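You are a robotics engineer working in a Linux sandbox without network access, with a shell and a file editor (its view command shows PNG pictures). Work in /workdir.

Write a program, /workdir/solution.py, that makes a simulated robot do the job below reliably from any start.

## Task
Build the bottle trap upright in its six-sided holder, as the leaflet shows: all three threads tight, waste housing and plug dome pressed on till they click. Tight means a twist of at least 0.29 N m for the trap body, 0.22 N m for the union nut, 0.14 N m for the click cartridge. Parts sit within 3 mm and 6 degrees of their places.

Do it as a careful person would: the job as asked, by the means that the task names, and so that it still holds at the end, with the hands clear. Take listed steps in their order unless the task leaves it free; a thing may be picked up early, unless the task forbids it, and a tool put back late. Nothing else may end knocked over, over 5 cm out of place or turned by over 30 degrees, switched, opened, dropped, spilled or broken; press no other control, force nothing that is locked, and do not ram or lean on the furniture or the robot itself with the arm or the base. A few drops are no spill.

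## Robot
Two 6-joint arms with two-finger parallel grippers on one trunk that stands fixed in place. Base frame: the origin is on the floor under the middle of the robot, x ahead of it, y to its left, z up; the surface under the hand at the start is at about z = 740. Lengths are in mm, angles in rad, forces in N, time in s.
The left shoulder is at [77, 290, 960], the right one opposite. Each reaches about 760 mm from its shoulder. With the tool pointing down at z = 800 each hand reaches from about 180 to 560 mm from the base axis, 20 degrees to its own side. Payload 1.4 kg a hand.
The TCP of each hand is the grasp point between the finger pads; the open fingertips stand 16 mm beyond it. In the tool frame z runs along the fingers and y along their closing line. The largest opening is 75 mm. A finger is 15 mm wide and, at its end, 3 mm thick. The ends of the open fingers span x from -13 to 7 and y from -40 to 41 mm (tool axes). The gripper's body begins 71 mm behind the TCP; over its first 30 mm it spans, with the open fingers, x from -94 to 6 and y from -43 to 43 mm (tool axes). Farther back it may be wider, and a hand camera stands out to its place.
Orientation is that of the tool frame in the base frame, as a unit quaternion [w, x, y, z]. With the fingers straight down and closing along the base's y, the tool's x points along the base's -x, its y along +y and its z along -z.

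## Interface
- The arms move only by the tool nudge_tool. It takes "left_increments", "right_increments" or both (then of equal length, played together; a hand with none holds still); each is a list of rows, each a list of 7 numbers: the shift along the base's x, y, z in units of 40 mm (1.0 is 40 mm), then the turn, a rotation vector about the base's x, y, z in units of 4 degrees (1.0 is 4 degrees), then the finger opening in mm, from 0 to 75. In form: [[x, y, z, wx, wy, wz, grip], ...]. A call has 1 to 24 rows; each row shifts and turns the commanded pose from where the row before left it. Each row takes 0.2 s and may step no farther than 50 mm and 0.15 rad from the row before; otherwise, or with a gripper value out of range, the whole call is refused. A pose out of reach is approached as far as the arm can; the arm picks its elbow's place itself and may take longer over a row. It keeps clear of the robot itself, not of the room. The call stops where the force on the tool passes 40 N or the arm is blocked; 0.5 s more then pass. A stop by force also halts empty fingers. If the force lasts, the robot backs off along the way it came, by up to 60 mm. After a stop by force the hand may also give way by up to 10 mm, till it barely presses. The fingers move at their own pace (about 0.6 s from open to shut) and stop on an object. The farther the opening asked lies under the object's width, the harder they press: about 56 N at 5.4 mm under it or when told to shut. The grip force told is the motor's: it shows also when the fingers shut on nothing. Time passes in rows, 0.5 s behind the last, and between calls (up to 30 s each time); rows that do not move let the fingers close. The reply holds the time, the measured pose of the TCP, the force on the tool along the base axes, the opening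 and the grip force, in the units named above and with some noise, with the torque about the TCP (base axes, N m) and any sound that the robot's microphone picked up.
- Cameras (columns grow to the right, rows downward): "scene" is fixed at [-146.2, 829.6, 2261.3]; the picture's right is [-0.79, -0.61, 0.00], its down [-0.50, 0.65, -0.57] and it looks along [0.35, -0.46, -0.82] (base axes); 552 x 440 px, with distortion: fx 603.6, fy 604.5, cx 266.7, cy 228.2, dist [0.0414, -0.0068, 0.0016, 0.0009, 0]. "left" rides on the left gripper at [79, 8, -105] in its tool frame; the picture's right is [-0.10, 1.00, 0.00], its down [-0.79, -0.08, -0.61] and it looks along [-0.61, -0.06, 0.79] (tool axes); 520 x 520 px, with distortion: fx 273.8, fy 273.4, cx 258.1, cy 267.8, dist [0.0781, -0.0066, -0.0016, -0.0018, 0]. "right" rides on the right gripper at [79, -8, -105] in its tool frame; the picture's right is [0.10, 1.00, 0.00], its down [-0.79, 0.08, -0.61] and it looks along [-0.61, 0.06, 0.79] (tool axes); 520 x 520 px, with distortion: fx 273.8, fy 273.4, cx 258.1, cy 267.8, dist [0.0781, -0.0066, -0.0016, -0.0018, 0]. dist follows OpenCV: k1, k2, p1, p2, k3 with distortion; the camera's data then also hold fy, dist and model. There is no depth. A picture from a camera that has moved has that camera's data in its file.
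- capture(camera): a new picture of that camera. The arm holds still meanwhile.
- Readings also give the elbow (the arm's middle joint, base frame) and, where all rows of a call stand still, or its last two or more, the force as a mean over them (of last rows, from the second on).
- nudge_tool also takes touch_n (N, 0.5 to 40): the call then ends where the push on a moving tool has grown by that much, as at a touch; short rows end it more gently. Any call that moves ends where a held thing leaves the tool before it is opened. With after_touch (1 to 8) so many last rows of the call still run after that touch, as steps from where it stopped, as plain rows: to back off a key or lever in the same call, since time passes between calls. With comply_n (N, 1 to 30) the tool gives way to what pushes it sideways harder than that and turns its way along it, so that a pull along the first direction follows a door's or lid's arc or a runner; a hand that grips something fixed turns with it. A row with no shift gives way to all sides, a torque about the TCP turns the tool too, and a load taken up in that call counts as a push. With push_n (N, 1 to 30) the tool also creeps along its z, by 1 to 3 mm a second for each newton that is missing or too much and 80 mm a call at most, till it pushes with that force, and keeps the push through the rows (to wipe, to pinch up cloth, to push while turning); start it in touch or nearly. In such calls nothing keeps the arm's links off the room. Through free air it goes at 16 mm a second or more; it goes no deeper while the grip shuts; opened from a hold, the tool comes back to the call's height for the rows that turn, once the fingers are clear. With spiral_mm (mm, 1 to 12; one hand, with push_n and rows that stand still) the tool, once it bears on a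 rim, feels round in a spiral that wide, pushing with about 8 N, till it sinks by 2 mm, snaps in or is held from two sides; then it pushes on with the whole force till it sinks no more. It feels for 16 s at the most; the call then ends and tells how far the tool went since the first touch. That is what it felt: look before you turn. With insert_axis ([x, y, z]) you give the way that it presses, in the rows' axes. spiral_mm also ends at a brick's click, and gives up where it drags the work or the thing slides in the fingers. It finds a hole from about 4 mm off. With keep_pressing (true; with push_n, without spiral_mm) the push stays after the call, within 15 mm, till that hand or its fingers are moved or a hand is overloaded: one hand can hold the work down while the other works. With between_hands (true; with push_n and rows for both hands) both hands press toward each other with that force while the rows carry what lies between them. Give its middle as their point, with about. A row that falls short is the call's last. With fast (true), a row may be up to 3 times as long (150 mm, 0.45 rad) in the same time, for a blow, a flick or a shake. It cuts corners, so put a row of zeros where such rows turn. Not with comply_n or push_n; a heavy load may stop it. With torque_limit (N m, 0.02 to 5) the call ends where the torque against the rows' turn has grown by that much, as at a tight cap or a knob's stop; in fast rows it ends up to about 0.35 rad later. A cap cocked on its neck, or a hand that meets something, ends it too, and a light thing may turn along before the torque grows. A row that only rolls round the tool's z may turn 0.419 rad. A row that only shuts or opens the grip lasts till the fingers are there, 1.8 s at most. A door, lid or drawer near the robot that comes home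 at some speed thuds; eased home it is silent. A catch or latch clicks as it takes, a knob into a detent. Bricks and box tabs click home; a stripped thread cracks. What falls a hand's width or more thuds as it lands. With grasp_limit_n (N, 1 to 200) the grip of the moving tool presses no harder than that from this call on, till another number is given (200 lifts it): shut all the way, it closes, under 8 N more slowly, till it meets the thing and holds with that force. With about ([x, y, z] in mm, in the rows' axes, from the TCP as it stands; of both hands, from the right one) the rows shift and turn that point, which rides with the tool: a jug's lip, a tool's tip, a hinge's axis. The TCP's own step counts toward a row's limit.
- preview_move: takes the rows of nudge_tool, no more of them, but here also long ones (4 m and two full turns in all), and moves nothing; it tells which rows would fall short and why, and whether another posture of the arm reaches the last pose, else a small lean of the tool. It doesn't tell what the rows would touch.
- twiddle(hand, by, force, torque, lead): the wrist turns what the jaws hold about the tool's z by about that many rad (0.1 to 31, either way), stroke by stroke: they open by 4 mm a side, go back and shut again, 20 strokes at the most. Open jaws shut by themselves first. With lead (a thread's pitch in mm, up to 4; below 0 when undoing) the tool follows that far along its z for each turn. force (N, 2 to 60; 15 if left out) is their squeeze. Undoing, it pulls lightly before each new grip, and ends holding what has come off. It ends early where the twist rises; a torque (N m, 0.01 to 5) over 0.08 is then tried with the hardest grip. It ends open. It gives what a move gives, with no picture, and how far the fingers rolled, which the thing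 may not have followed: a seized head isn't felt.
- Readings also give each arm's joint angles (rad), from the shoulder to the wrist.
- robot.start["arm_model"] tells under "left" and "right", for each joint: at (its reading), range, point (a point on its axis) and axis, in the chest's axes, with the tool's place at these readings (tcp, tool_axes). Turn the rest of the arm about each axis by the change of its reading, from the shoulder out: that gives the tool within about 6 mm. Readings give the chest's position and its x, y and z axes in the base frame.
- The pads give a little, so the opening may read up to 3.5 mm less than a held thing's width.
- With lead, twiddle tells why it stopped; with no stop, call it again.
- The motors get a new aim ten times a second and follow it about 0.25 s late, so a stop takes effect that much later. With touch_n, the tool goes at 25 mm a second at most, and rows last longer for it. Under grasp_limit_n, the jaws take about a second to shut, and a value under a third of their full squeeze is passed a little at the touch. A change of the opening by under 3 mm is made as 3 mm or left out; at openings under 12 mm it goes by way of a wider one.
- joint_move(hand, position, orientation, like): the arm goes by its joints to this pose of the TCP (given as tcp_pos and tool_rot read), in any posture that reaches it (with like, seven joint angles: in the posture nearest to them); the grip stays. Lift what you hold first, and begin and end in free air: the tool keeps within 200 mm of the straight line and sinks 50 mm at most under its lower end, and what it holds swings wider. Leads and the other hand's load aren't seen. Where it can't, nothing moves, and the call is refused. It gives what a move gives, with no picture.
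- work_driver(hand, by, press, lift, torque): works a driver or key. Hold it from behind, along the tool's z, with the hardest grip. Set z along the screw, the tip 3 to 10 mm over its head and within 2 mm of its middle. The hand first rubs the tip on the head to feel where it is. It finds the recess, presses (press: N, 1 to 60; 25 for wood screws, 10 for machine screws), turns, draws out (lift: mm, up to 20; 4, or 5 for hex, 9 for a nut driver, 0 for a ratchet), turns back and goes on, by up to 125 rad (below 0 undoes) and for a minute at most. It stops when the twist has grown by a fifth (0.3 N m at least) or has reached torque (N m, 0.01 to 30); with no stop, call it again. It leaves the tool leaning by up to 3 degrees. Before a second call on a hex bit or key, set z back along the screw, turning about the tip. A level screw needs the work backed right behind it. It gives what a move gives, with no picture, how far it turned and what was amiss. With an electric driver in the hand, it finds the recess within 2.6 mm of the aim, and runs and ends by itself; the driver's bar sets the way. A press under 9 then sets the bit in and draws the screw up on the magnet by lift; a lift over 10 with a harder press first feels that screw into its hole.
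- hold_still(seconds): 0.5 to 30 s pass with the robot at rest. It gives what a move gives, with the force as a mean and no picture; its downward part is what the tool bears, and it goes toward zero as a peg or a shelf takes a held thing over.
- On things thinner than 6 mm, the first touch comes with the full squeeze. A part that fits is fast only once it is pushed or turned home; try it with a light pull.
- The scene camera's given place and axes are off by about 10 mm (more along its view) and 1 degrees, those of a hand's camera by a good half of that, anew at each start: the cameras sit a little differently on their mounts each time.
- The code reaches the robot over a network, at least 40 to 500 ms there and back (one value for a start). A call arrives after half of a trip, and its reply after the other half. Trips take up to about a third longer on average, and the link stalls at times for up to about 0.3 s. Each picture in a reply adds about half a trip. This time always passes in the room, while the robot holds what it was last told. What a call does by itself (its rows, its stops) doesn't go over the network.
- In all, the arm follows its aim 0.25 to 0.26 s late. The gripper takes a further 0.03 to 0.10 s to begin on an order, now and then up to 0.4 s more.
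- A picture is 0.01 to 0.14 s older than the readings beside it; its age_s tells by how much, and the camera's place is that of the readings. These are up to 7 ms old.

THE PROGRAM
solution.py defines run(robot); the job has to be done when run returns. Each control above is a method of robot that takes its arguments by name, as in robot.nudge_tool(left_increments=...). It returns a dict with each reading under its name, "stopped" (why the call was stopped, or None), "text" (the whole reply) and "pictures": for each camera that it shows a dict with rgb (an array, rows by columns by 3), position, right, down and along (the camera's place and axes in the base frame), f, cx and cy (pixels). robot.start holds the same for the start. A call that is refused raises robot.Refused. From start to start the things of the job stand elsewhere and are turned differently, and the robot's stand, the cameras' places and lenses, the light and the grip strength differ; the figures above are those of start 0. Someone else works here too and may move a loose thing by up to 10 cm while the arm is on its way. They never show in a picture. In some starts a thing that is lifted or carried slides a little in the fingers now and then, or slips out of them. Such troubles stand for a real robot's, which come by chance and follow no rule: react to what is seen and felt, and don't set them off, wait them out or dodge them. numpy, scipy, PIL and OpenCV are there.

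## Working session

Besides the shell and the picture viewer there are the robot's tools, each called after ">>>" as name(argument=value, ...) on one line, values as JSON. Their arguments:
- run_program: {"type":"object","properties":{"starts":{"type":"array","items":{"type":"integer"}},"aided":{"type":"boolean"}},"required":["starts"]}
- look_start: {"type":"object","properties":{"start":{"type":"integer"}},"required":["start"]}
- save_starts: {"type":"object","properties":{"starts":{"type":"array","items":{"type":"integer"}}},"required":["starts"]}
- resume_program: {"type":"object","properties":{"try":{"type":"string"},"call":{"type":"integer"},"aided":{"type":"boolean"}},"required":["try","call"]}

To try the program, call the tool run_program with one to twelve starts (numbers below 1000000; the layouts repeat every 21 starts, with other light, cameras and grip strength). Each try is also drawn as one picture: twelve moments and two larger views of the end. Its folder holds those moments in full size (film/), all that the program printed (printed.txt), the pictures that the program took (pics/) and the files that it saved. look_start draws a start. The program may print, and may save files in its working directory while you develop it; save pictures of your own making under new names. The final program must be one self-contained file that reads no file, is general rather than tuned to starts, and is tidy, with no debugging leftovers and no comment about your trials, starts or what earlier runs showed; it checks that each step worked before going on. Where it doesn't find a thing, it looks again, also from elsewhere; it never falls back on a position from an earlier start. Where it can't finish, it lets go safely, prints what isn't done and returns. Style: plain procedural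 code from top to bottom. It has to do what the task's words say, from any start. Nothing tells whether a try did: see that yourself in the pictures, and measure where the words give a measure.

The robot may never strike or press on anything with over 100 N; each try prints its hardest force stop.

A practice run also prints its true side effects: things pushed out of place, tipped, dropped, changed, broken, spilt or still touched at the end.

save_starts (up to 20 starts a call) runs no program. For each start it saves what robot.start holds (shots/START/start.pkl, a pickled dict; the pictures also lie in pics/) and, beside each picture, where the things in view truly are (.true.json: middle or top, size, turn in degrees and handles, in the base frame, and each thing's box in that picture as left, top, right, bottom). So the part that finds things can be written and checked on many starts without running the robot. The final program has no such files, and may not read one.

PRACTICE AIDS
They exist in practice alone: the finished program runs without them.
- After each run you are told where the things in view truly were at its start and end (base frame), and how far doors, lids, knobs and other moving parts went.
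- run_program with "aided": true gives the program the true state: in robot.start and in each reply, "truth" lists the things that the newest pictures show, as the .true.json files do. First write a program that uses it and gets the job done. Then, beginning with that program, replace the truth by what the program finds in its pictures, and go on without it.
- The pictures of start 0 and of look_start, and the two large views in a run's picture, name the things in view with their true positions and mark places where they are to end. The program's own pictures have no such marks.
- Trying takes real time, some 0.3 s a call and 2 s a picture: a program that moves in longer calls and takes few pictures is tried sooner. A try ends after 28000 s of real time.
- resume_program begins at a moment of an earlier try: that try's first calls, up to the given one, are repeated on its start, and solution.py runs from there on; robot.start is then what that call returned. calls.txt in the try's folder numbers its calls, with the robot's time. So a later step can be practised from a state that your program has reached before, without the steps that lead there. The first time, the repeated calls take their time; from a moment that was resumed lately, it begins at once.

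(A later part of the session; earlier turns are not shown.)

```bash
cd /workdir/dev && wc -l src/*.py && cat src/00*.py src/10_math.py src/20_arm.py src/30_move.py 2>/dev/null
```

```text
    91 src/10_math.py
   117 src/20_arm.py
   208 src/30_move.py
   233 src/40_see.py
    49 src/45_shapes.py
    74 src/46_parts.py
   131 src/50_fixed.py
    56 src/55_world.py
   137 src/60_cal.py
    34 src/65_survey.py
   150 src/66_find.py
   168 src/70_grasp.py
   175 src/75_handle.py
    41 src/80_press.py
   111 src/85_screw.py
   323 src/90_steps.py
  2098 total
"""Builds the bottle trap in its holder, step by step as the leaflet shows.

Lengths are in mm, angles in rad. A pose is a pair (place, rotation matrix) in the base frame.
"""
from types import SimpleNamespace

import cv2
import numpy as np
from scipy.spatial.distance import cdist
from scipy.spatial.transform import Rotation

TABLE = 740.0
SIDE = {"left": 1.0, "right": -1.0}
OTHER = {"left": "right", "right": "left"}
UP = np.array([0.0, 0.0, 1.0])
DOWN = np.diag([-1.0, 1.0, -1.0])
DEG = np.pi / 180

S = SimpleNamespace()  # what the program knows about the robot and the table


class Trouble(Exception):
    """A step did not work out."""


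# ---------------------------------------------------------------- geometry

def rx(a):
    c, s = np.cos(a), np.sin(a)
    return np.array([[1, 0, 0], [0, c, -s], [0, s, c]])


def ry(a):
    c, s = np.cos(a), np.sin(a)
    return np.array([[c, 0, s], [0, 1, 0], [-s, 0, c]])


def rz(a):
    c, s = np.cos(a), np.sin(a)
    return np.array([[c, -s, 0], [s, c, 0], [0, 0, 1]])


def turn(vector):
    return cv2.Rodrigues(np.asarray(vector, float))[0]


def turn_vector(R):
    return Rotation.from_matrix(R).as_rotvec()


def norm(v):
    return np.linalg.norm(v, axis=-1)


def unit(v):
    return v / np.maximum(norm(v), 1e-9)[..., None]


def wrap(a, period=2 * np.pi):
    return (a + period / 2) % period - period / 2


def bearing(v):
    return np.arctan2(v[1], v[0])


def level(a):
    return np.array([np.cos(a), np.sin(a), 0.0])


def swing(a, b):
    """The shortest turn that takes direction a to direction b."""
    axis = np.cross(a, b)
    return turn(unit(axis) * np.arctan2(norm(axis), a @ b))


def compose(a, b):
    return a[0] + a[1] @ b[0], a[1] @ b[1]


def invert(a):
    return -a[1].T @ a[0], a[1].T


def place(pose, points):
    return np.asarray(points, float) @ pose[1].T + pose[0]


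def tool(heading, tilt):
    """Fingers closing level, leaning from straight down toward the heading."""
    return rz(heading) @ ry(-tilt) @ DOWN
# ---------------------------------------------------------------- the arms

JOINT_LOW = np.array([-2.58, -1.53, 0.36, -1.535, 0.035, -2.059])
JOINT_HIGH = np.array([2.58, 2.05, 3.05, 1.535, 3.106, 2.059])
BACKLASH = 0.085 * DEG  # to either side, in the first joint
BENT_ELBOW = 0.75  # with a straighter elbow the readings can't be trusted
UPPER_ARM, FOREARM, FOREARM_BEND = 264.0, 252.24, 0.2402
WRIST_TO_TCP = np.array([44.0, 0.0, 166.3])
# An arm's errors: joint offsets, give under weight, play of the wrist joints, the camera's mount, the arm's foot.
OFFSETS, GIVE, PLAY, MOUNT, FOOT = slice(0, 6), slice(6, 11), slice(11, 14), slice(14, 20), slice(20, 25)
ERROR_USUAL = np.r_[[0] * 6, 0.04, 0.05, 0.3, 0.5, 0.27, 0.1, 0.1, 0.25, [0] * 11] * DEG
ERROR_SPREAD = np.r_[np.array([0.6, 0.6, 0.6, 3, 3, 3, 0.06, 0.1, 0.25, 0.5, 0.3, 0.07, 0.07, 0.15]) * DEG,
                     5.5, 3.5, 5.5, [0.35 * DEG] * 3, 20, 10, 10, 0.3 * DEG, 0.3 * DEG]


def shoulder(hand):
    return np.array([60.0, 300.0 * SIDE[hand], 960.0])


def links(hand, q):
    """The places of shoulder, elbow, forearm's end and wrist, and the tool's pose."""
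    s = SIDE[hand]
    column = rz(-s * q[0])
    upper = column @ ry(q[1])
    fore = upper @ ry(q[2] - np.pi / 2)
    wrist = fore @ ry(q[3] - np.pi / 2)
    R = wrist @ rx(s * (q[4] - np.pi / 2)) @ rz(s * q[5]) @ DOWN
    steps = [shoulder(hand) + 20 * column[:, 0], UPPER_ARM * upper[:, 2], fore @ [245, 0, 60], -74 * wrist[:, 2]]
    points = np.cumsum(steps, 0)
    return points, (points[3] + R @ WRIST_TO_TCP, R)


def forward(hand, q):
    return links(hand, q)[1]


def inverse(hand, pose, loose=False):
    """The joint angles for a tool pose; None beyond the arm's length, unless loose."""
    s = SIDE[hand]
    wrist = pose[0] - pose[1] @ WRIST_TO_TCP - shoulder(hand)
    column = bearing(wrist)
    M = rz(-column) @ pose[1] @ DOWN
    pitch = np.arctan2(M[0, 2], M[2, 2])
    x = np.hypot(wrist[0], wrist[1]) - 20 + 74 * np.sin(pitch)
    z = wrist[2] + 74 * np.cos(pitch)
    c = (x * x + z * z - UPPER_ARM ** 2 - FOREARM ** 2) / (2 * UPPER_ARM * FOREARM)
    if abs(c) > 1 and not loose:
        return None
    bend = np.arccos(np.clip(c, -1, 1))
    q1 = np.arctan2(x, z) - np.arctan2(FOREARM * np.sin(bend), UPPER_ARM + FOREARM * np.cos(bend))
    q2 = bend + FOREARM_BEND
    return np.array([-s * column, q1, q2, pitch - q1 - q2 + np.pi,
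                     np.pi / 2 - s * np.arcsin(np.clip(M[1, 2], -1, 1)), s * np.arctan2(M[1, 0], M[1, 1])])


def weight_torques(hand, q):
    """Roughly what the arm's own weight puts on its joints, in N m."""
    s = SIDE[hand]
    points, pose = links(hand, q)
    across = rz(-s * q[0])[:, 1]
    masses = [(1.47, (points[0] + points[1]) / 2), (0.98, (points[1] + points[2]) / 2),
              (0.47, (points[2] + points[3]) / 2), (0.40, points[3]), (0.75, place(pose, [-36, 0, -100]))]
    axes = [across, across, across, s * unit(np.cross(across, -pose[1][:, 2])), -s * pose[1][:, 2]]
    pivots = [points[0], points[1], points[2], points[3], points[3]]
    torques = [0.0]
    for k, (axis, pivot) in enumerate(zip(axes, pivots)):
        lever = sum(m * (at - pivot) for m, at in masses[k:])
        torques.append(0.00981 * (lever[0] * axis[1] - lever[1] * axis[0]))
    return np.array(torques)


def joint_errors(torques, errors):
    play = np.r_[0, 0, 0, errors[PLAY]] * np.tanh(torques / 0.05)
    return errors[OFFSETS] + np.r_[0, errors[GIVE]] * torques + play


def foot_error(hand, errors):
    R = turn([*errors[FOOT][3:], 0])
    return errors[FOOT][:3] + shoulder(hand) - R @ shoulder(hand), R


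def real_pose(hand, q, errors, torques=None):
    """Where the tool really is when the motors read these angles."""
    torques = weight_torques(hand, q) if torques is None else torques
    return compose(foot_error(hand, errors), forward(hand, q + joint_errors(torques, errors)))


def true_pose(hand, read):
    return real_pose(hand, inverse(hand, read, loose=True), S.errors[hand])


def motor_joints(hand, pose):
    """The motor angles that really put the tool at this pose."""
    errors = S.errors[hand]
    real = inverse(hand, compose(invert(foot_error(hand, errors)), pose), loose=True)
    q = real - errors[OFFSETS]
    for _ in range(2):
        q = real - joint_errors(weight_torques(hand, q), errors)
    return q


def slack(hand, pose, elbow=BENT_ELBOW):
    """How far the nearest joint is from its limit at this pose; negative out of reach."""
    real = inverse(hand, pose)
    q = None if real is None else inverse(hand, (pose[0] - S.errors[hand][FOOT][:3], pose[1]))
    if q is None:
        return -1.0
    q = q - S.errors[hand][OFFSETS]
    return min((q - JOINT_LOW).min(), (JOINT_HIGH - q).min(), real[2] - elbow)


def mount(hand, errors=None):
    """The hand camera's pose in the tool frame, as built or with an arm's errors."""
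    s = SIDE[hand]
    at = np.array([79.2, 7.75 * s, -104.8])
    R = turn([-0.4966, -0.5473, 1.6019] if s > 0 else [-0.5334, -0.4838, 1.4153])
    return (at, R) if errors is None else (at + errors[MOUNT][:3], turn(errors[MOUNT][3:]) @ R)
# ---------------------------------------------------------------- keeping clear of things

# Balls (x, y, z, radius) that cover a shut finger and the rest of the hand, in the tool frame.
FINGER_BALLS = np.array([[4.5, 1.5, 13.5, 2], [-3, 1.5, 13.5, 2], [4, 2.3, 6, 2.6], [-10, 2, 6, 2.4], [4, 2.8, -3, 3], [-18, 2.8, -3, 3],
                         [3, 4, -12, 4], [-11, 4, -12, 4], [-25, 4, -12, 4], [1, 7, -26, 7], [-17, 7, -26, 7], [-36, 7, -26, 7],
                         [-2, 11, -42, 10], [-26, 11, -42, 10], [-46, 10, -30, 10], [-60, 13, -40, 15],
                         [-5, 13, -60, 13], [-36, 13, -60, 13], [-62, 13, -60, 13], [-82, 13, -66, 16]])
HAND_BALLS = np.array([[x, y, -82, 16] for x in (-9, -44, -80) for y in (-30, 0, 30)]
                      + [[-44, 0, -115, 36], [-44, 0, -160, 38], [-44, 0, -200, 40], [-90, 0, -190, 38]]
                      + [[10, 0, -122, 10], [35, 0, -120, 10], [60, 0, -117, 10]])


def hand_balls(hand, gap):
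    cameras = [[*(lens - 12 * axes[:, 2]), 15] for lens, axes in (mount(hand), mount(hand, S.errors[hand]))]
    return np.vstack([(FINGER_BALLS + [0, gap / 2, 0, 0]) * [1, side, 1, 1] for side in (1, -1)] + [HAND_BALLS, cameras])


def arm_balls(hand, pose, balls):
    """Balls that ride with the tool, put into the base frame, and those of the forearm."""
    joints = links(hand, inverse(hand, pose, loose=True))[0]
    forearm = np.c_[np.linspace(joints[1], joints[2], 5), [40] * 5]
    return np.vstack([np.c_[place(pose, balls[:, :3]), balls[:, 3]], forearm])


def surroundings(blocks, table=True):
    """A function that tells how near some balls come to the table or to blocks (pose, half size, rounded or not)."""
    middles, axes = np.array([b[0][0] for b in blocks], float), np.array([b[0][1] for b in blocks])
    halves, rounded = np.array([b[1] for b in blocks], float), np.array([b[2] for b in blocks])

    def nearest(balls):
        out = np.abs((balls[:, :3] - middles[:, None]) @ axes)
        out[rounded, :, 0], out[rounded, :, 1] = norm(out[rounded, :, :2]), 0
        out -= halves[:, None]
        distance = (norm(np.maximum(out, 0)) + np.minimum(out.max(-1), 0)).min(0)
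        return ((np.minimum(distance, balls[:, 2] - TABLE) if table else distance) - balls[:, 3]).min()
    return nearest


def apart(balls, others):
    return (cdist(balls[:, :3], others[:, :3]) - others[:, 3] - balls[:, 3:]).min()


def room_for(hand):
    """A function that tells how near the arm, with what it holds, comes to anything at a pose of its tool."""
    other = OTHER[hand]
    its_balls = arm_balls(other, aim(other), hand_balls(other, S.grip[other]))
    own = hand_balls(hand, S.gap[hand])
    if hand in S.hold:
        own = np.vstack([own, part_balls(S.hold[hand].name, S.hold[hand].pose)])
    nearest = surroundings(obstacles())

    def room(pose):
        balls = arm_balls(hand, pose, own)
        return min(nearest(balls), apart(balls, its_balls) - 15)
    return room


# ---------------------------------------------------------------- moving

def read_pose(reply, hand):
    w, x, y, z = reply[hand + "_tool_rot"]
    return np.array(reply[hand + "_tcp_pos"], float), Rotation.from_quat([x, y, z, w]).as_matrix()


def with_backlash(hand, read):
    """A read pose, turned by what the first joint's link trails its motor."""
    R = rz(S.trail[hand])
    return shoulder(hand) + R @ (read[0] - shoulder(hand)), R @ read[1]


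def note(reply):
    S.reply = reply
    for hand in SIDE:
        read = read_pose(reply, hand)
        motor = bearing(place(read, -WRIST_TO_TCP) - shoulder(hand))
        S.trail[hand] = np.clip(S.trail[hand] + S.motor.get(hand, motor) - motor, -BACKLASH, BACKLASH)
        S.motor[hand], S.read[hand], S.gap[hand] = motor, with_backlash(hand, read), reply[hand + "_finger_gap"]
    return reply


def here(hand):
    return true_pose(hand, S.read[hand])


def aim(hand):
    return true_pose(hand, S.command[hand])


def send(hand, path, **options):
    """Plays a path of motor poses with the grip that is set; gives the last reply."""
    for first in range(0, len(path), 24):
        rows = []
        for pose in path[first:first + 24]:
            before = S.command[hand]
            rows.append([*((pose[0] - before[0]) / 40), *(turn_vector(pose[1] @ before[1].T) / (4 * DEG)), S.grip[hand]])
            S.command[hand] = pose
        reply = note(S.robot.nudge_tool(**{hand + "_increments": np.array(rows).tolist()}, **options))
        ended = reply["stopped"] or "out of reach" in reply["text"]
        if ended:
            S.command[hand] = S.read[hand]
        if hand in S.hold and (S.gap[hand] < 0.3 * S.hold[hand].width or "left the tool" in reply["text"]):
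            S.lost_at, S.grip[hand] = here(hand)[0], 75.0
            raise Trouble(f"the {S.hold.pop(hand).name} slipped out of the fingers")
        if "other arm" in reply["text"] and S.watcher == OTHER[hand]:
            park(S.watcher, False)
            return send(hand, line_steps(S.command[hand], path[-1], 5), **options)
        if ended:
            break
    return reply


def joint_steps(hand, start, goal, step=35.0):
    """Motor angles along the way from one posture to another, a row apart."""
    probe = [forward(hand, start + (goal - start) * u) for u in np.linspace(0, 1, 7)]
    length = 6 * max(max(norm(b[0] - a[0]) / step, norm(turn_vector(b[1] @ a[1].T)) / 0.125)
                     for a, b in zip(probe, probe[1:]))
    return np.linspace(start, goal, int(length) + 2)[1:]


def line_steps(start, goal, step):
    """Poses along the straight way from one pose to another."""
    shift, turning = goal[0] - start[0], turn_vector(goal[1] @ start[1].T)
    rows = int(max(norm(shift) / step, norm(turning) / 0.1)) + 1
    return [(start[0] + shift * k / rows, turn(turning * k / rows) @ start[1]) for k in range(1, rows + 1)]


def follow(hand, poses, **options):
    return send(hand, [forward(hand, motor_joints(hand, pose)) for pose in poses], **options)


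def go_straight(hand, pose, step=15.0, **options):
    return follow(hand, line_steps(aim(hand), pose, step), **options)


def shift_by(hand, shift, step=15.0, **options):
    at, R = aim(hand)
    return go_straight(hand, (at + shift, R), step, **options)


def set_grip(hand, opening, **options):
    S.grip[hand] = float(np.clip(opening, 0, 75))
    return send(hand, [S.command[hand]], **options)


def find_way(hand, start, goal):
    """Postures that lead from one to another clear of everything, or None. Trees of ways grow from both ends till they meet."""
    room_at = room_for(hand)

    def room(q):
        return room_at(real_pose(hand, q, S.errors[hand]))

    def free(a, b):
        return all(room(q) + 2 > min(25, *(there + 0.3 * norm(forward(hand, q)[0] - at) for there, at in ends))
                   for q in joint_steps(hand, a, b, 20)[::-1])

    def nearest(ways, q):
        return min(ways, key=lambda way: norm((way[-1] - q) * [2, 2, 1.5, 1, 1, 0.7]))

    def cut_short(way):
        ahead = next(k for k in range(len(way) - 1, 0, -1) if k == 1 or free(way[0], way[k]))
        return [way[ahead]] + (cut_short(way[ahead:]) if ahead < len(way) - 1 else [])

    ends = [(room(q), forward(hand, q)[0]) for q in (start, goal)]
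    if ends[1][0] < 0:
        return None
    if free(start, goal):
        return [goal]
    random, trees = np.random.default_rng(len(S.tried)), ([[start]], [[goal]])
    for k in range(900):
        spread = random.uniform(0.1, 0.4 + k / 400)
        toward = start + random.random() * (goal - start) + spread * (0.6 * random.normal(size=6) + [0, -0.8, 0, 0, 0, 0])
        way = nearest(trees[k % 2], toward)
        stop = np.clip(way[-1] + (toward - way[-1]) * random.uniform(0.2, 1), JOINT_LOW + 0.1, JOINT_HIGH - 0.1)
        if free(way[-1], stop):
            trees[k % 2].append(way + [stop])
            first, last = nearest(trees[0], stop), nearest(trees[1], stop)
            if free(first[-1], last[-1]):
                return cut_short(first + last[::-1])
    return None


def travel(hand, pose, make_room=True):
    """Takes the hand to a pose by a way that is clear; the other hand makes room if it has to."""
    for _ in range(3):
        q = inverse(hand, S.command[hand], loose=True)
        way = find_way(hand, q, motor_joints(hand, pose))
        if way is None and make_room:
            park(OTHER[hand], False)
            way = find_way(hand, q, motor_joints(hand, pose))
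        if way is None:
            raise Trouble(f"no clear way for the {hand} hand")
        path = [forward(hand, step) for a, b in zip([q, *way], way) for step in joint_steps(hand, a, b)]
        if send(hand, path)["stopped"]:
            break
        miss = norm(here(hand)[0] - pose[0])
        if miss > 4.5:
            S.command[hand] = S.read[hand]
        if miss < 30:
            return go_straight(hand, pose) if miss > 4.5 else S.reply
    raise Trouble(f"the {hand} hand was stopped on its way")


def park(hand, make_room=True):
    pose = np.array([215, 470 * SIDE[hand], 1010.0]), tool(0.8 * SIDE[hand], 0.3)
    if S.watcher == hand:
        S.watcher = None
    if norm(aim(hand)[0] - pose[0]) > 25:
        travel(hand, pose, make_room)
```

```bash
cd /workdir/dev && cat src/40_see.py src/45_shapes.py
```

```text
# ---------------------------------------------------------------- pictures

# A shut finger in the tool frame: its outline as the hand's camera sees it, and convex pieces that cover it.
FINGER = np.array([[-43.1, 1.8, -28.8], [-18.4, 0.23, -0.3], [-4.4, 0.05, 14.8], [5.7, 0.23, 15.4],
                   [6.8, 2.47, 14.9], [6.8, 7.4, -12.3], [6.95, 22.5, -48.8]])
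GRIPPER_PIECES = [np.vstack([FINGER[1:6], [[6.8, 0.6, -12.3], [-29, 0.9, -12.3]]]),
                  np.vstack([FINGER[[0, 5, 6]], [[6.8, 0.6, -12.3], [-29, 0.9, -12.3], [7, 25, -75], [7, 2, -75], [-75, 2, -60]]]),
                  np.array([[7, 25, -60], [7, -40, -60], [40, 25, -110], [40, -40, -110], [-80, 25, -60], [-80, -40, -60]])]
FINGERS, COVERED = 1, 2  # marks for what hides a pixel


def make_view(picture, hand=None):
    """A picture with its camera's true pose, what is hidden in it, and a store for images that are worked out from it."""
    u, _, vt = np.linalg.svd(np.array([picture["right"], picture["down"], picture["along"]], float).T)
    view = SimpleNamespace(lens=picture, rgb=picture["rgb"], hand=hand, pose=(np.array(picture["position"], float), u @ vt))
    view.hidden, view.store = np.zeros(view.rgb.shape[:2], np.uint8), {}
    if hand:
        view.read = with_backlash(hand, compose(view.pose, invert(mount(hand))))
        view.gap = S.gap[hand]
        locate_view(view)
    return view


def planes(view):
    """The colour planes in which edges are sought."""
    if "planes" not in view.store:
        red, green, blue = np.moveaxis(16 * np.sqrt(view.rgb.astype(np.float32) + 4), 2, 0)
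        view.store["planes"] = cv2.GaussianBlur(np.dstack([(red + green + blue) / 3, 1.5 * (red - green), 0.4 * (red + green) - 0.8 * blue]), (0, 0), 0.6)
    return view.store["planes"]


def locate_view(view):
    view.tool = true_pose(view.hand, view.read)
    view.pose = compose(view.tool, mount(view.hand, S.errors[view.hand]))
    view.hidden = np.zeros_like(view.hidden)
    for piece, mark in zip(GRIPPER_PIECES, (FINGERS, FINGERS, COVERED)):
        for side in (1, -1):
            hide(view, place(view.tool, (piece + [0, view.gap / 2, 0]) * [1, side, 1]), mark)


def hide_hand(view, hand, point):
    """Marks where the other hand's fingers stand in front of a point."""
    for side in (1, -1):
        pieces = [place(here(hand), (piece + [0, S.gap[hand] / 2, 0]) * [1, side, 1]) for piece in GRIPPER_PIECES]
        if norm((pieces[0][1] - view.pose[0])[:2]) < norm((point - view.pose[0])[:2]) + 5:
            for piece in pieces:
                hide(view, piece, COVERED, 3)


def hide(view, corners, mark, margin=2):
    """Marks the part of the picture that a convex thing covers."""
    between = (corners[:, None] + corners[None]).reshape(-1, 3) / 2
    uv = np.clip(pixels(view, between), -3000, 3000)
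    hull = cv2.convexHull(np.round(uv).astype(np.int32))
    cv2.fillConvexPoly(view.hidden, hull, mark)
    cv2.polylines(view.hidden, [hull], True, mark, 2 * margin)


def look(camera):
    picture = S.robot.capture(camera=camera)["pictures"][camera]
    return make_view(picture, camera if camera in SIDE else None)


def lens_pixels(lens, points):
    depth = np.maximum(points[..., 2], 1e-3)
    x, y = points[..., 0] / depth, points[..., 1] / depth
    k1, k2, p1, p2 = lens.get("dist", [0] * 4)[:4]
    r2 = np.minimum(x * x + y * y, 4)
    k = 1 + k1 * r2 + k2 * r2 * r2
    return np.stack([lens["f"] * (x * k + 2 * p1 * x * y + p2 * (r2 + 2 * x * x)) + lens["cx"],
                     lens.get("fy", lens["f"]) * (y * k + p1 * (r2 + 2 * y * y) + 2 * p2 * x * y) + lens["cy"]], -1)


def pixels(view, points):
    return lens_pixels(view.lens, (np.asarray(points, float) - view.pose[0]) @ view.pose[1])


def sample(image, uv, blend=cv2.INTER_LINEAR):
    """The image at a grid or list of pixel places; zero outside."""
    if uv.ndim == 2:
        return sample(image, uv[None], blend)[0]
    return cv2.remap(image, np.clip(uv.astype(np.float32), -9, 9999), None, blend)


def in_sight(view, uv, between=False):
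    """Which pixel places are in the picture and not hidden; the fingers don't hide what is between them."""
    height, width = view.hidden.shape
    within = (np.abs(uv[..., 0] - width / 2) < width / 2 - 5) & (np.abs(uv[..., 1] - height / 2) < height / 2 - 5)
    return within & (sample(view.hidden, uv, cv2.INTER_NEAREST) <= FINGERS * between)


def trace(view, outline, pose):
    """An outline's points that a picture shows: in space, in pixels, their normals, and if they lie between the fingers."""
    points, tangents = outline(place(invert(pose), view.pose[0]))
    points = np.vstack([place(pose, points), view.pose[0] - view.pose[1][:, 2]])
    between = np.abs((points - view.tool[0]) @ view.tool[1][:, 1]) < view.gap / 2 + 1 if view.hand else np.zeros(len(points), bool)
    uv = pixels(view, points)
    seen = in_sight(view, uv, between) & ((points - view.pose[0]) @ view.pose[1][:, 2] > 20)
    along = unit(pixels(view, points[seen] + 0.05 * tangents[seen[:-1]] @ pose[1].T) - uv[seen])
    return points[seen], uv[seen], along[:, ::-1] * [-1, 1], between[seen]


def find_edges(view, uv, normals, reach, colour=None, between=np.zeros(1, bool)):
    """For each point, how far along its normal the best edge lies, and how clear that edge is."""
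    steps = np.arange(-reach - 1.5, reach + 1.51, 0.5)
    lines = uv[:, None] + steps[None, :, None] * normals[:, None]
    along = (normals[:, ::-1] * [1, -1])[:, None]
    profile = sum(sample(planes(view), lines + k * along) for k in (-1, 0, 1)) / 3
    change = profile[:, 2:] - profile[:, :-2]
    slope = norm(change) if colour is None else np.maximum(change @ colour, 0)
    steps = steps[1:-1]
    middle = slope[:, 1:-1]
    peak = (middle >= slope[:, :-2]) & (middle > slope[:, 2:]) & in_sight(view, lines[:, 2:-2], between[:, None])
    merit = peak * np.minimum(middle, 25) ** 0.7 * np.exp(-0.5 * (steps[1:-1] / (0.6 * reach)) ** 2)
    best = merit.argmax(1) + 1
    a, b, c = (slope[np.arange(len(uv)), best + k] for k in (-1, 0, 1))
    found = merit.max(1) > 0
    offset = steps[best] + 0.25 * (a - c) / np.minimum(a - 2 * b + c, -1e-6)
    return np.where(found, offset, 0), found * np.clip((b - 1.5) / 8, 0, 1)


def edge_terms(view, outline, pose, reach, colour=None):
    """An outline's misses in a picture, their weights, and how a shift and turn of the pose changes them."""
    points, uv, normals, between = trace(view, outline, pose)
    if not len(points):
        return np.zeros(0), np.zeros(0), np.zeros((0, 6))
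    misses, weights = find_edges(view, uv, normals, reach, colour, between)
    shift = np.stack([((pixels(view, points + 0.05 * e) - uv) * normals).sum(1) / 0.05 for e in np.eye(3)], 1)
    return misses, weights, np.hstack([shift, np.cross(points - pose[0], shift)])


def sight_lines(views, point):
    """The directions in which pictures aren't trusted: where both hands see a thing, its distance from each follows from the other's picture."""
    return [unit(point - view.pose[0]) * (len({view.hand for view in views}) > 1) for view in views]


def fit_pose(views, outline, pose, spread, reaches=(6, 4, 3, 2, 1.5), colour=None, centre=None, farther=0.0):
    """Moves a thing's pose till its outline lies on the pictures' edges.

    spread tells how far the pose may stray from centre (the first pose if left out): three shifts and
    three turns in the base axes, or their covariance. The fit's support is the share of the outline found.
    """
    centre = pose if centre is None else centre
    spread = np.asarray(spread, float)
    prior = np.eye(6 + len(views)) / 25
    prior[:6, :6] = np.diag(spread ** -2.0) if spread.ndim == 1 else np.linalg.inv(spread)
    sights, farther = sight_lines(views, pose[0]), farther + np.zeros(len(views))
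    for reach in reaches:
        terms = [edge_terms(view, outline, (pose[0] + by * sight, pose[1]), reach, colour) for view, sight, by in zip(views, sights, farther)]
        misses, weights, J = (np.concatenate(t) for t in zip(*terms))
        J = np.hstack([J, np.vstack([np.outer(t[2][:, :3] @ sight, own) for t, sight, own in zip(terms, sights, np.eye(len(views)))])])
        strayed = np.r_[pose[0] - centre[0], turn_vector(pose[1] @ centre[1].T), farther]
        step = 0 * strayed
        for scale in (reach, reach / 2, reach / 3, reach / 4):
            trust = weights / (1 + ((misses - J @ step) / scale) ** 2) ** 2 / max(reach / 2, 1.0) ** 2
            information = J.T @ (J * trust[:, None])
            step = np.linalg.solve(information + prior, J.T @ (trust * misses) - prior @ strayed)
        pose, farther = (pose[0] + step[:3], turn(step[3:6]) @ pose[1]), farther + step[6:]
    hits = np.sqrt(weights) * np.exp(-0.5 * ((misses - J @ step) / 0.6) ** 2)
    by_view = np.split(hits, np.cumsum([len(t[0]) for t in terms])[:-1])
    return SimpleNamespace(pose=pose, farther=farther, information=information[:6, :6], count=len(hits), support=hits.sum() / max(len(hits), 1),
                           least=min((part.mean() for part in by_view if len(part) > 10), default=0),
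                           strayed=(strayed + step) @ prior @ (strayed + step))


def edge_maps(view, blur):
    """How clear an edge there is at each pixel, for eight directions, stacked into one image; clutter counts against it."""
    if blur not in view.store:
        gx, gy = (cv2.Sobel(planes(view), cv2.CV_32F, k, 1 - k, scale=1 / 8) for k in (1, 0))
        xx, xy, yy = (gx * gx).sum(2), (gx * gy).sum(2), (gy * gy).sum(2)
        angle = np.arctan2(2 * xy, xx - yy) / 2
        slope = np.sqrt(np.hypot(2 * xy, xx - yy))
        grid = np.dstack(np.meshgrid(*(np.arange(n, dtype=np.float32) for n in slope.shape[::-1])))
        across = np.dstack([np.cos(angle), np.sin(angle)])
        crest = slope >= np.maximum(sample(slope, grid + across), sample(slope, grid - across))
        clear = crest * np.sqrt(np.clip((slope - 1.5) / 7, 0, 1))
        maps = [clear * np.cos(angle - k * np.pi / 8) ** 12 for k in range(8)]
        maps = [np.minimum(2.5 * blur * cv2.GaussianBlur(m, (0, 0), blur), 1) for m in np.float32(maps)]
        view.store[blur] = np.uint8(np.vstack([120 * (m + 1 - 0.7 * cv2.blur(m, (21, 21))) + 0.5 for m in maps]))
    return view.store[blur]


def scan(view, outline, pose, shifts, blur=1.0):
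    """For each shift of a thing, how much of its outline then lies on edges: the sum, and how many points show."""
    points, _, normals, between = trace(view, outline, pose)
    if not len(points):
        return np.zeros(len(shifts)), np.zeros(len(shifts))
    uv = lens_pixels(view.lens, np.float32((points - view.pose[0]) @ view.pose[1]) + np.float32(shifts @ view.pose[1])[:, None])
    seen = in_sight(view, uv, between)
    uv[..., 1] += view.hidden.shape[0] * (np.round(np.arctan2(normals[:, 1], normals[:, 0]) * 8 / np.pi) % 8)
    return (sample(edge_maps(view, blur), uv) * seen).sum(1) / 120 - seen.sum(1), seen.sum(1)


def peaks(scores, places, apart, count):
    """The indices of the best scores whose places lie apart."""
    scores, found = np.array(scores, float), []
    while len(found) < count and scores.max() > -np.inf:
        found.append(scores.argmax())
        scores[norm(places - places[found[-1]]) < apart] = -np.inf
    return found


def freeze(outline, pose, views):
    """An outline that stays as the cameras see it at this pose."""
    eyes = np.array([place(invert(pose), view.pose[0]) for view in views])
    shown = [outline(eye) for eye in eyes]
    return lambda eye: shown[norm(eyes - eye).argmin()]


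def locate(views, outline, guesses, spread):
    """Finds a thing within twice the spread (a covariance) of one of some guessed poses; the first is the likeliest."""
    sizes, axes = np.linalg.eigh(spread[:3, :3])
    pixel = min(norm(guesses[0][0] - view.pose[0]) / view.lens["f"] for view in views)
    for blur in (1.0, 1.5, 2.2, 3.2):
        step = 1.4 * blur * pixel
        counts = (2 * np.sqrt(sizes) / step).astype(int)
        if np.prod(2 * counts + 1) < min(5000, 15000 / len(guesses)):
            break
    shifts = np.stack(np.meshgrid(*(np.arange(-n, n + 1) * step for n in counts)), -1).reshape(-1, 3) @ axes.T
    penalty = 0.01 * (shifts @ np.linalg.inv(spread[:3, :3]) * shifts).sum(1)
    finds = []
    for guess in guesses:
        frozen = freeze(outline, guess, views)
        total, count = np.sum([scan(view, frozen, guess, shifts - np.outer(shifts @ sight, sight), blur)
                               for view, sight in zip(views, sight_lines(views, guess[0]))], 0)
        scores = total / max(count.max(), 1) - penalty
        finds += [(scores[k], guess, frozen, shifts[k], max(count.max(), 1)) for k in peaks(scores, shifts, 2.5 * step, 3)]
    fits = []
    for _, guess, frozen, shift, count in sorted(finds, key=lambda find: -find[0])[:min(2 + len(guesses), 8)]:
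        fit = fit_pose(views, frozen, (guess[0] + shift, guess[1]), spread, (2 + 2 * blur, 3, 2, 1.5), centre=guess)
        fits.append((fit.support * min(fit.count / count + 0.2, 1) - 0.01 * fit.strayed + 0.02 * (guess is guesses[0]), fit, guess))
    _, fit, guess = max(fits, key=lambda fit: fit[0])
    return fit_pose(views, outline, fit.pose, spread, (2, 1.5), centre=guess, farther=fit.farther)
# ---------------------------------------------------------------- turned shapes

def turned(profile, pose=(np.zeros(3), np.eye(3))):
    """A solid of revolution from its profile: corners (radius, height, shows as a crease), counter-clockwise."""
    profile = np.array(profile, float)
    section = np.zeros((int(5 * profile[:, 1].max()) + 12, int(5 * profile[:, 0].max()) + 7), np.uint8)
    cv2.fillPoly(section, [np.round(80 * (profile[:, :2] + [0, 1])).astype(np.int32)], 1, shift=4)
    return SimpleNamespace(profile=profile, pose=pose, section=cv2.erode(section, np.ones((4, 4), np.uint8)))


def shifted(pieces, pose):
    return [SimpleNamespace(**{**vars(piece), "pose": compose(pose, piece.pose)}) for piece in pieces]


def inside(pieces, points):
    found = np.zeros(points.shape[:-1], bool)
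    for piece in pieces:
        local = (points - piece.pose[0]) @ piece.pose[1]
        uv = 5 * np.stack([np.hypot(local[..., 0], local[..., 1]), local[..., 2] + 1], -1)
        found |= sample(piece.section, uv, cv2.INTER_NEAREST) > 0
    return found


def turned_edges(piece, eye, spacing):
    """Points and directions along the rims and flanks of a turned piece that may show from the eye."""
    eye = place(invert(piece.pose), eye)
    toward, far = bearing(eye), np.hypot(*eye[:2])
    corners = piece.profile[:, :2]
    sides = np.roll(corners, -1, 0) - corners
    normals = unit(sides[:, ::-1] * [1, -1])
    points, tangents = [np.zeros((0, 3))], [np.zeros((0, 3))]
    for k, (radius, height, crease) in enumerate(piece.profile):
        if radius > 1:
            angles = np.linspace(-np.pi, np.pi, 2 * int(np.pi * radius / spacing) + 6, endpoint=False)
            sight = unit(np.c_[far * np.cos(angles) - radius, far * np.sin(angles), 0 * angles + eye[2] - height])[:, ::2]
            before, after = sight @ normals[k - 1], sight @ normals[k]
            rim = (before * after < 0) & (normals[k - 1] @ sides[k] < 0)
            shows = rim | (np.minimum(before, after) > 0.12) & bool(crease)
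            ways = np.c_[np.cos(angles + toward), np.sin(angles + toward), 0 * angles][shows]
            points.append(radius * ways + [0, 0, height])
            tangents.append(np.cross(UP, ways) * np.where(before > 0, -1, 1)[shows, None])
        if normals[k, 0] > 0.05 and norm(sides[k]) > 2.5:
            cosine = (radius - normals[k, 1] * (eye[2] - height) / normals[k, 0]) / max(far, 1e-6)
            count = int(norm(sides[k]) / spacing) + 1
            for side in (1, -1) if abs(cosine) < 1 else ():
                plane = np.array([level(toward + side * np.arccos(cosine)), UP])
                points.append((corners[k] + sides[k] * (np.arange(count)[:, None] + 0.5) / count) @ plane)
                tangents.append(np.tile(-side * unit(sides[k]) @ plane, (count, 1)))
    return place(piece.pose, np.vstack(points)), np.vstack(tangents) @ piece.pose[1].T
```

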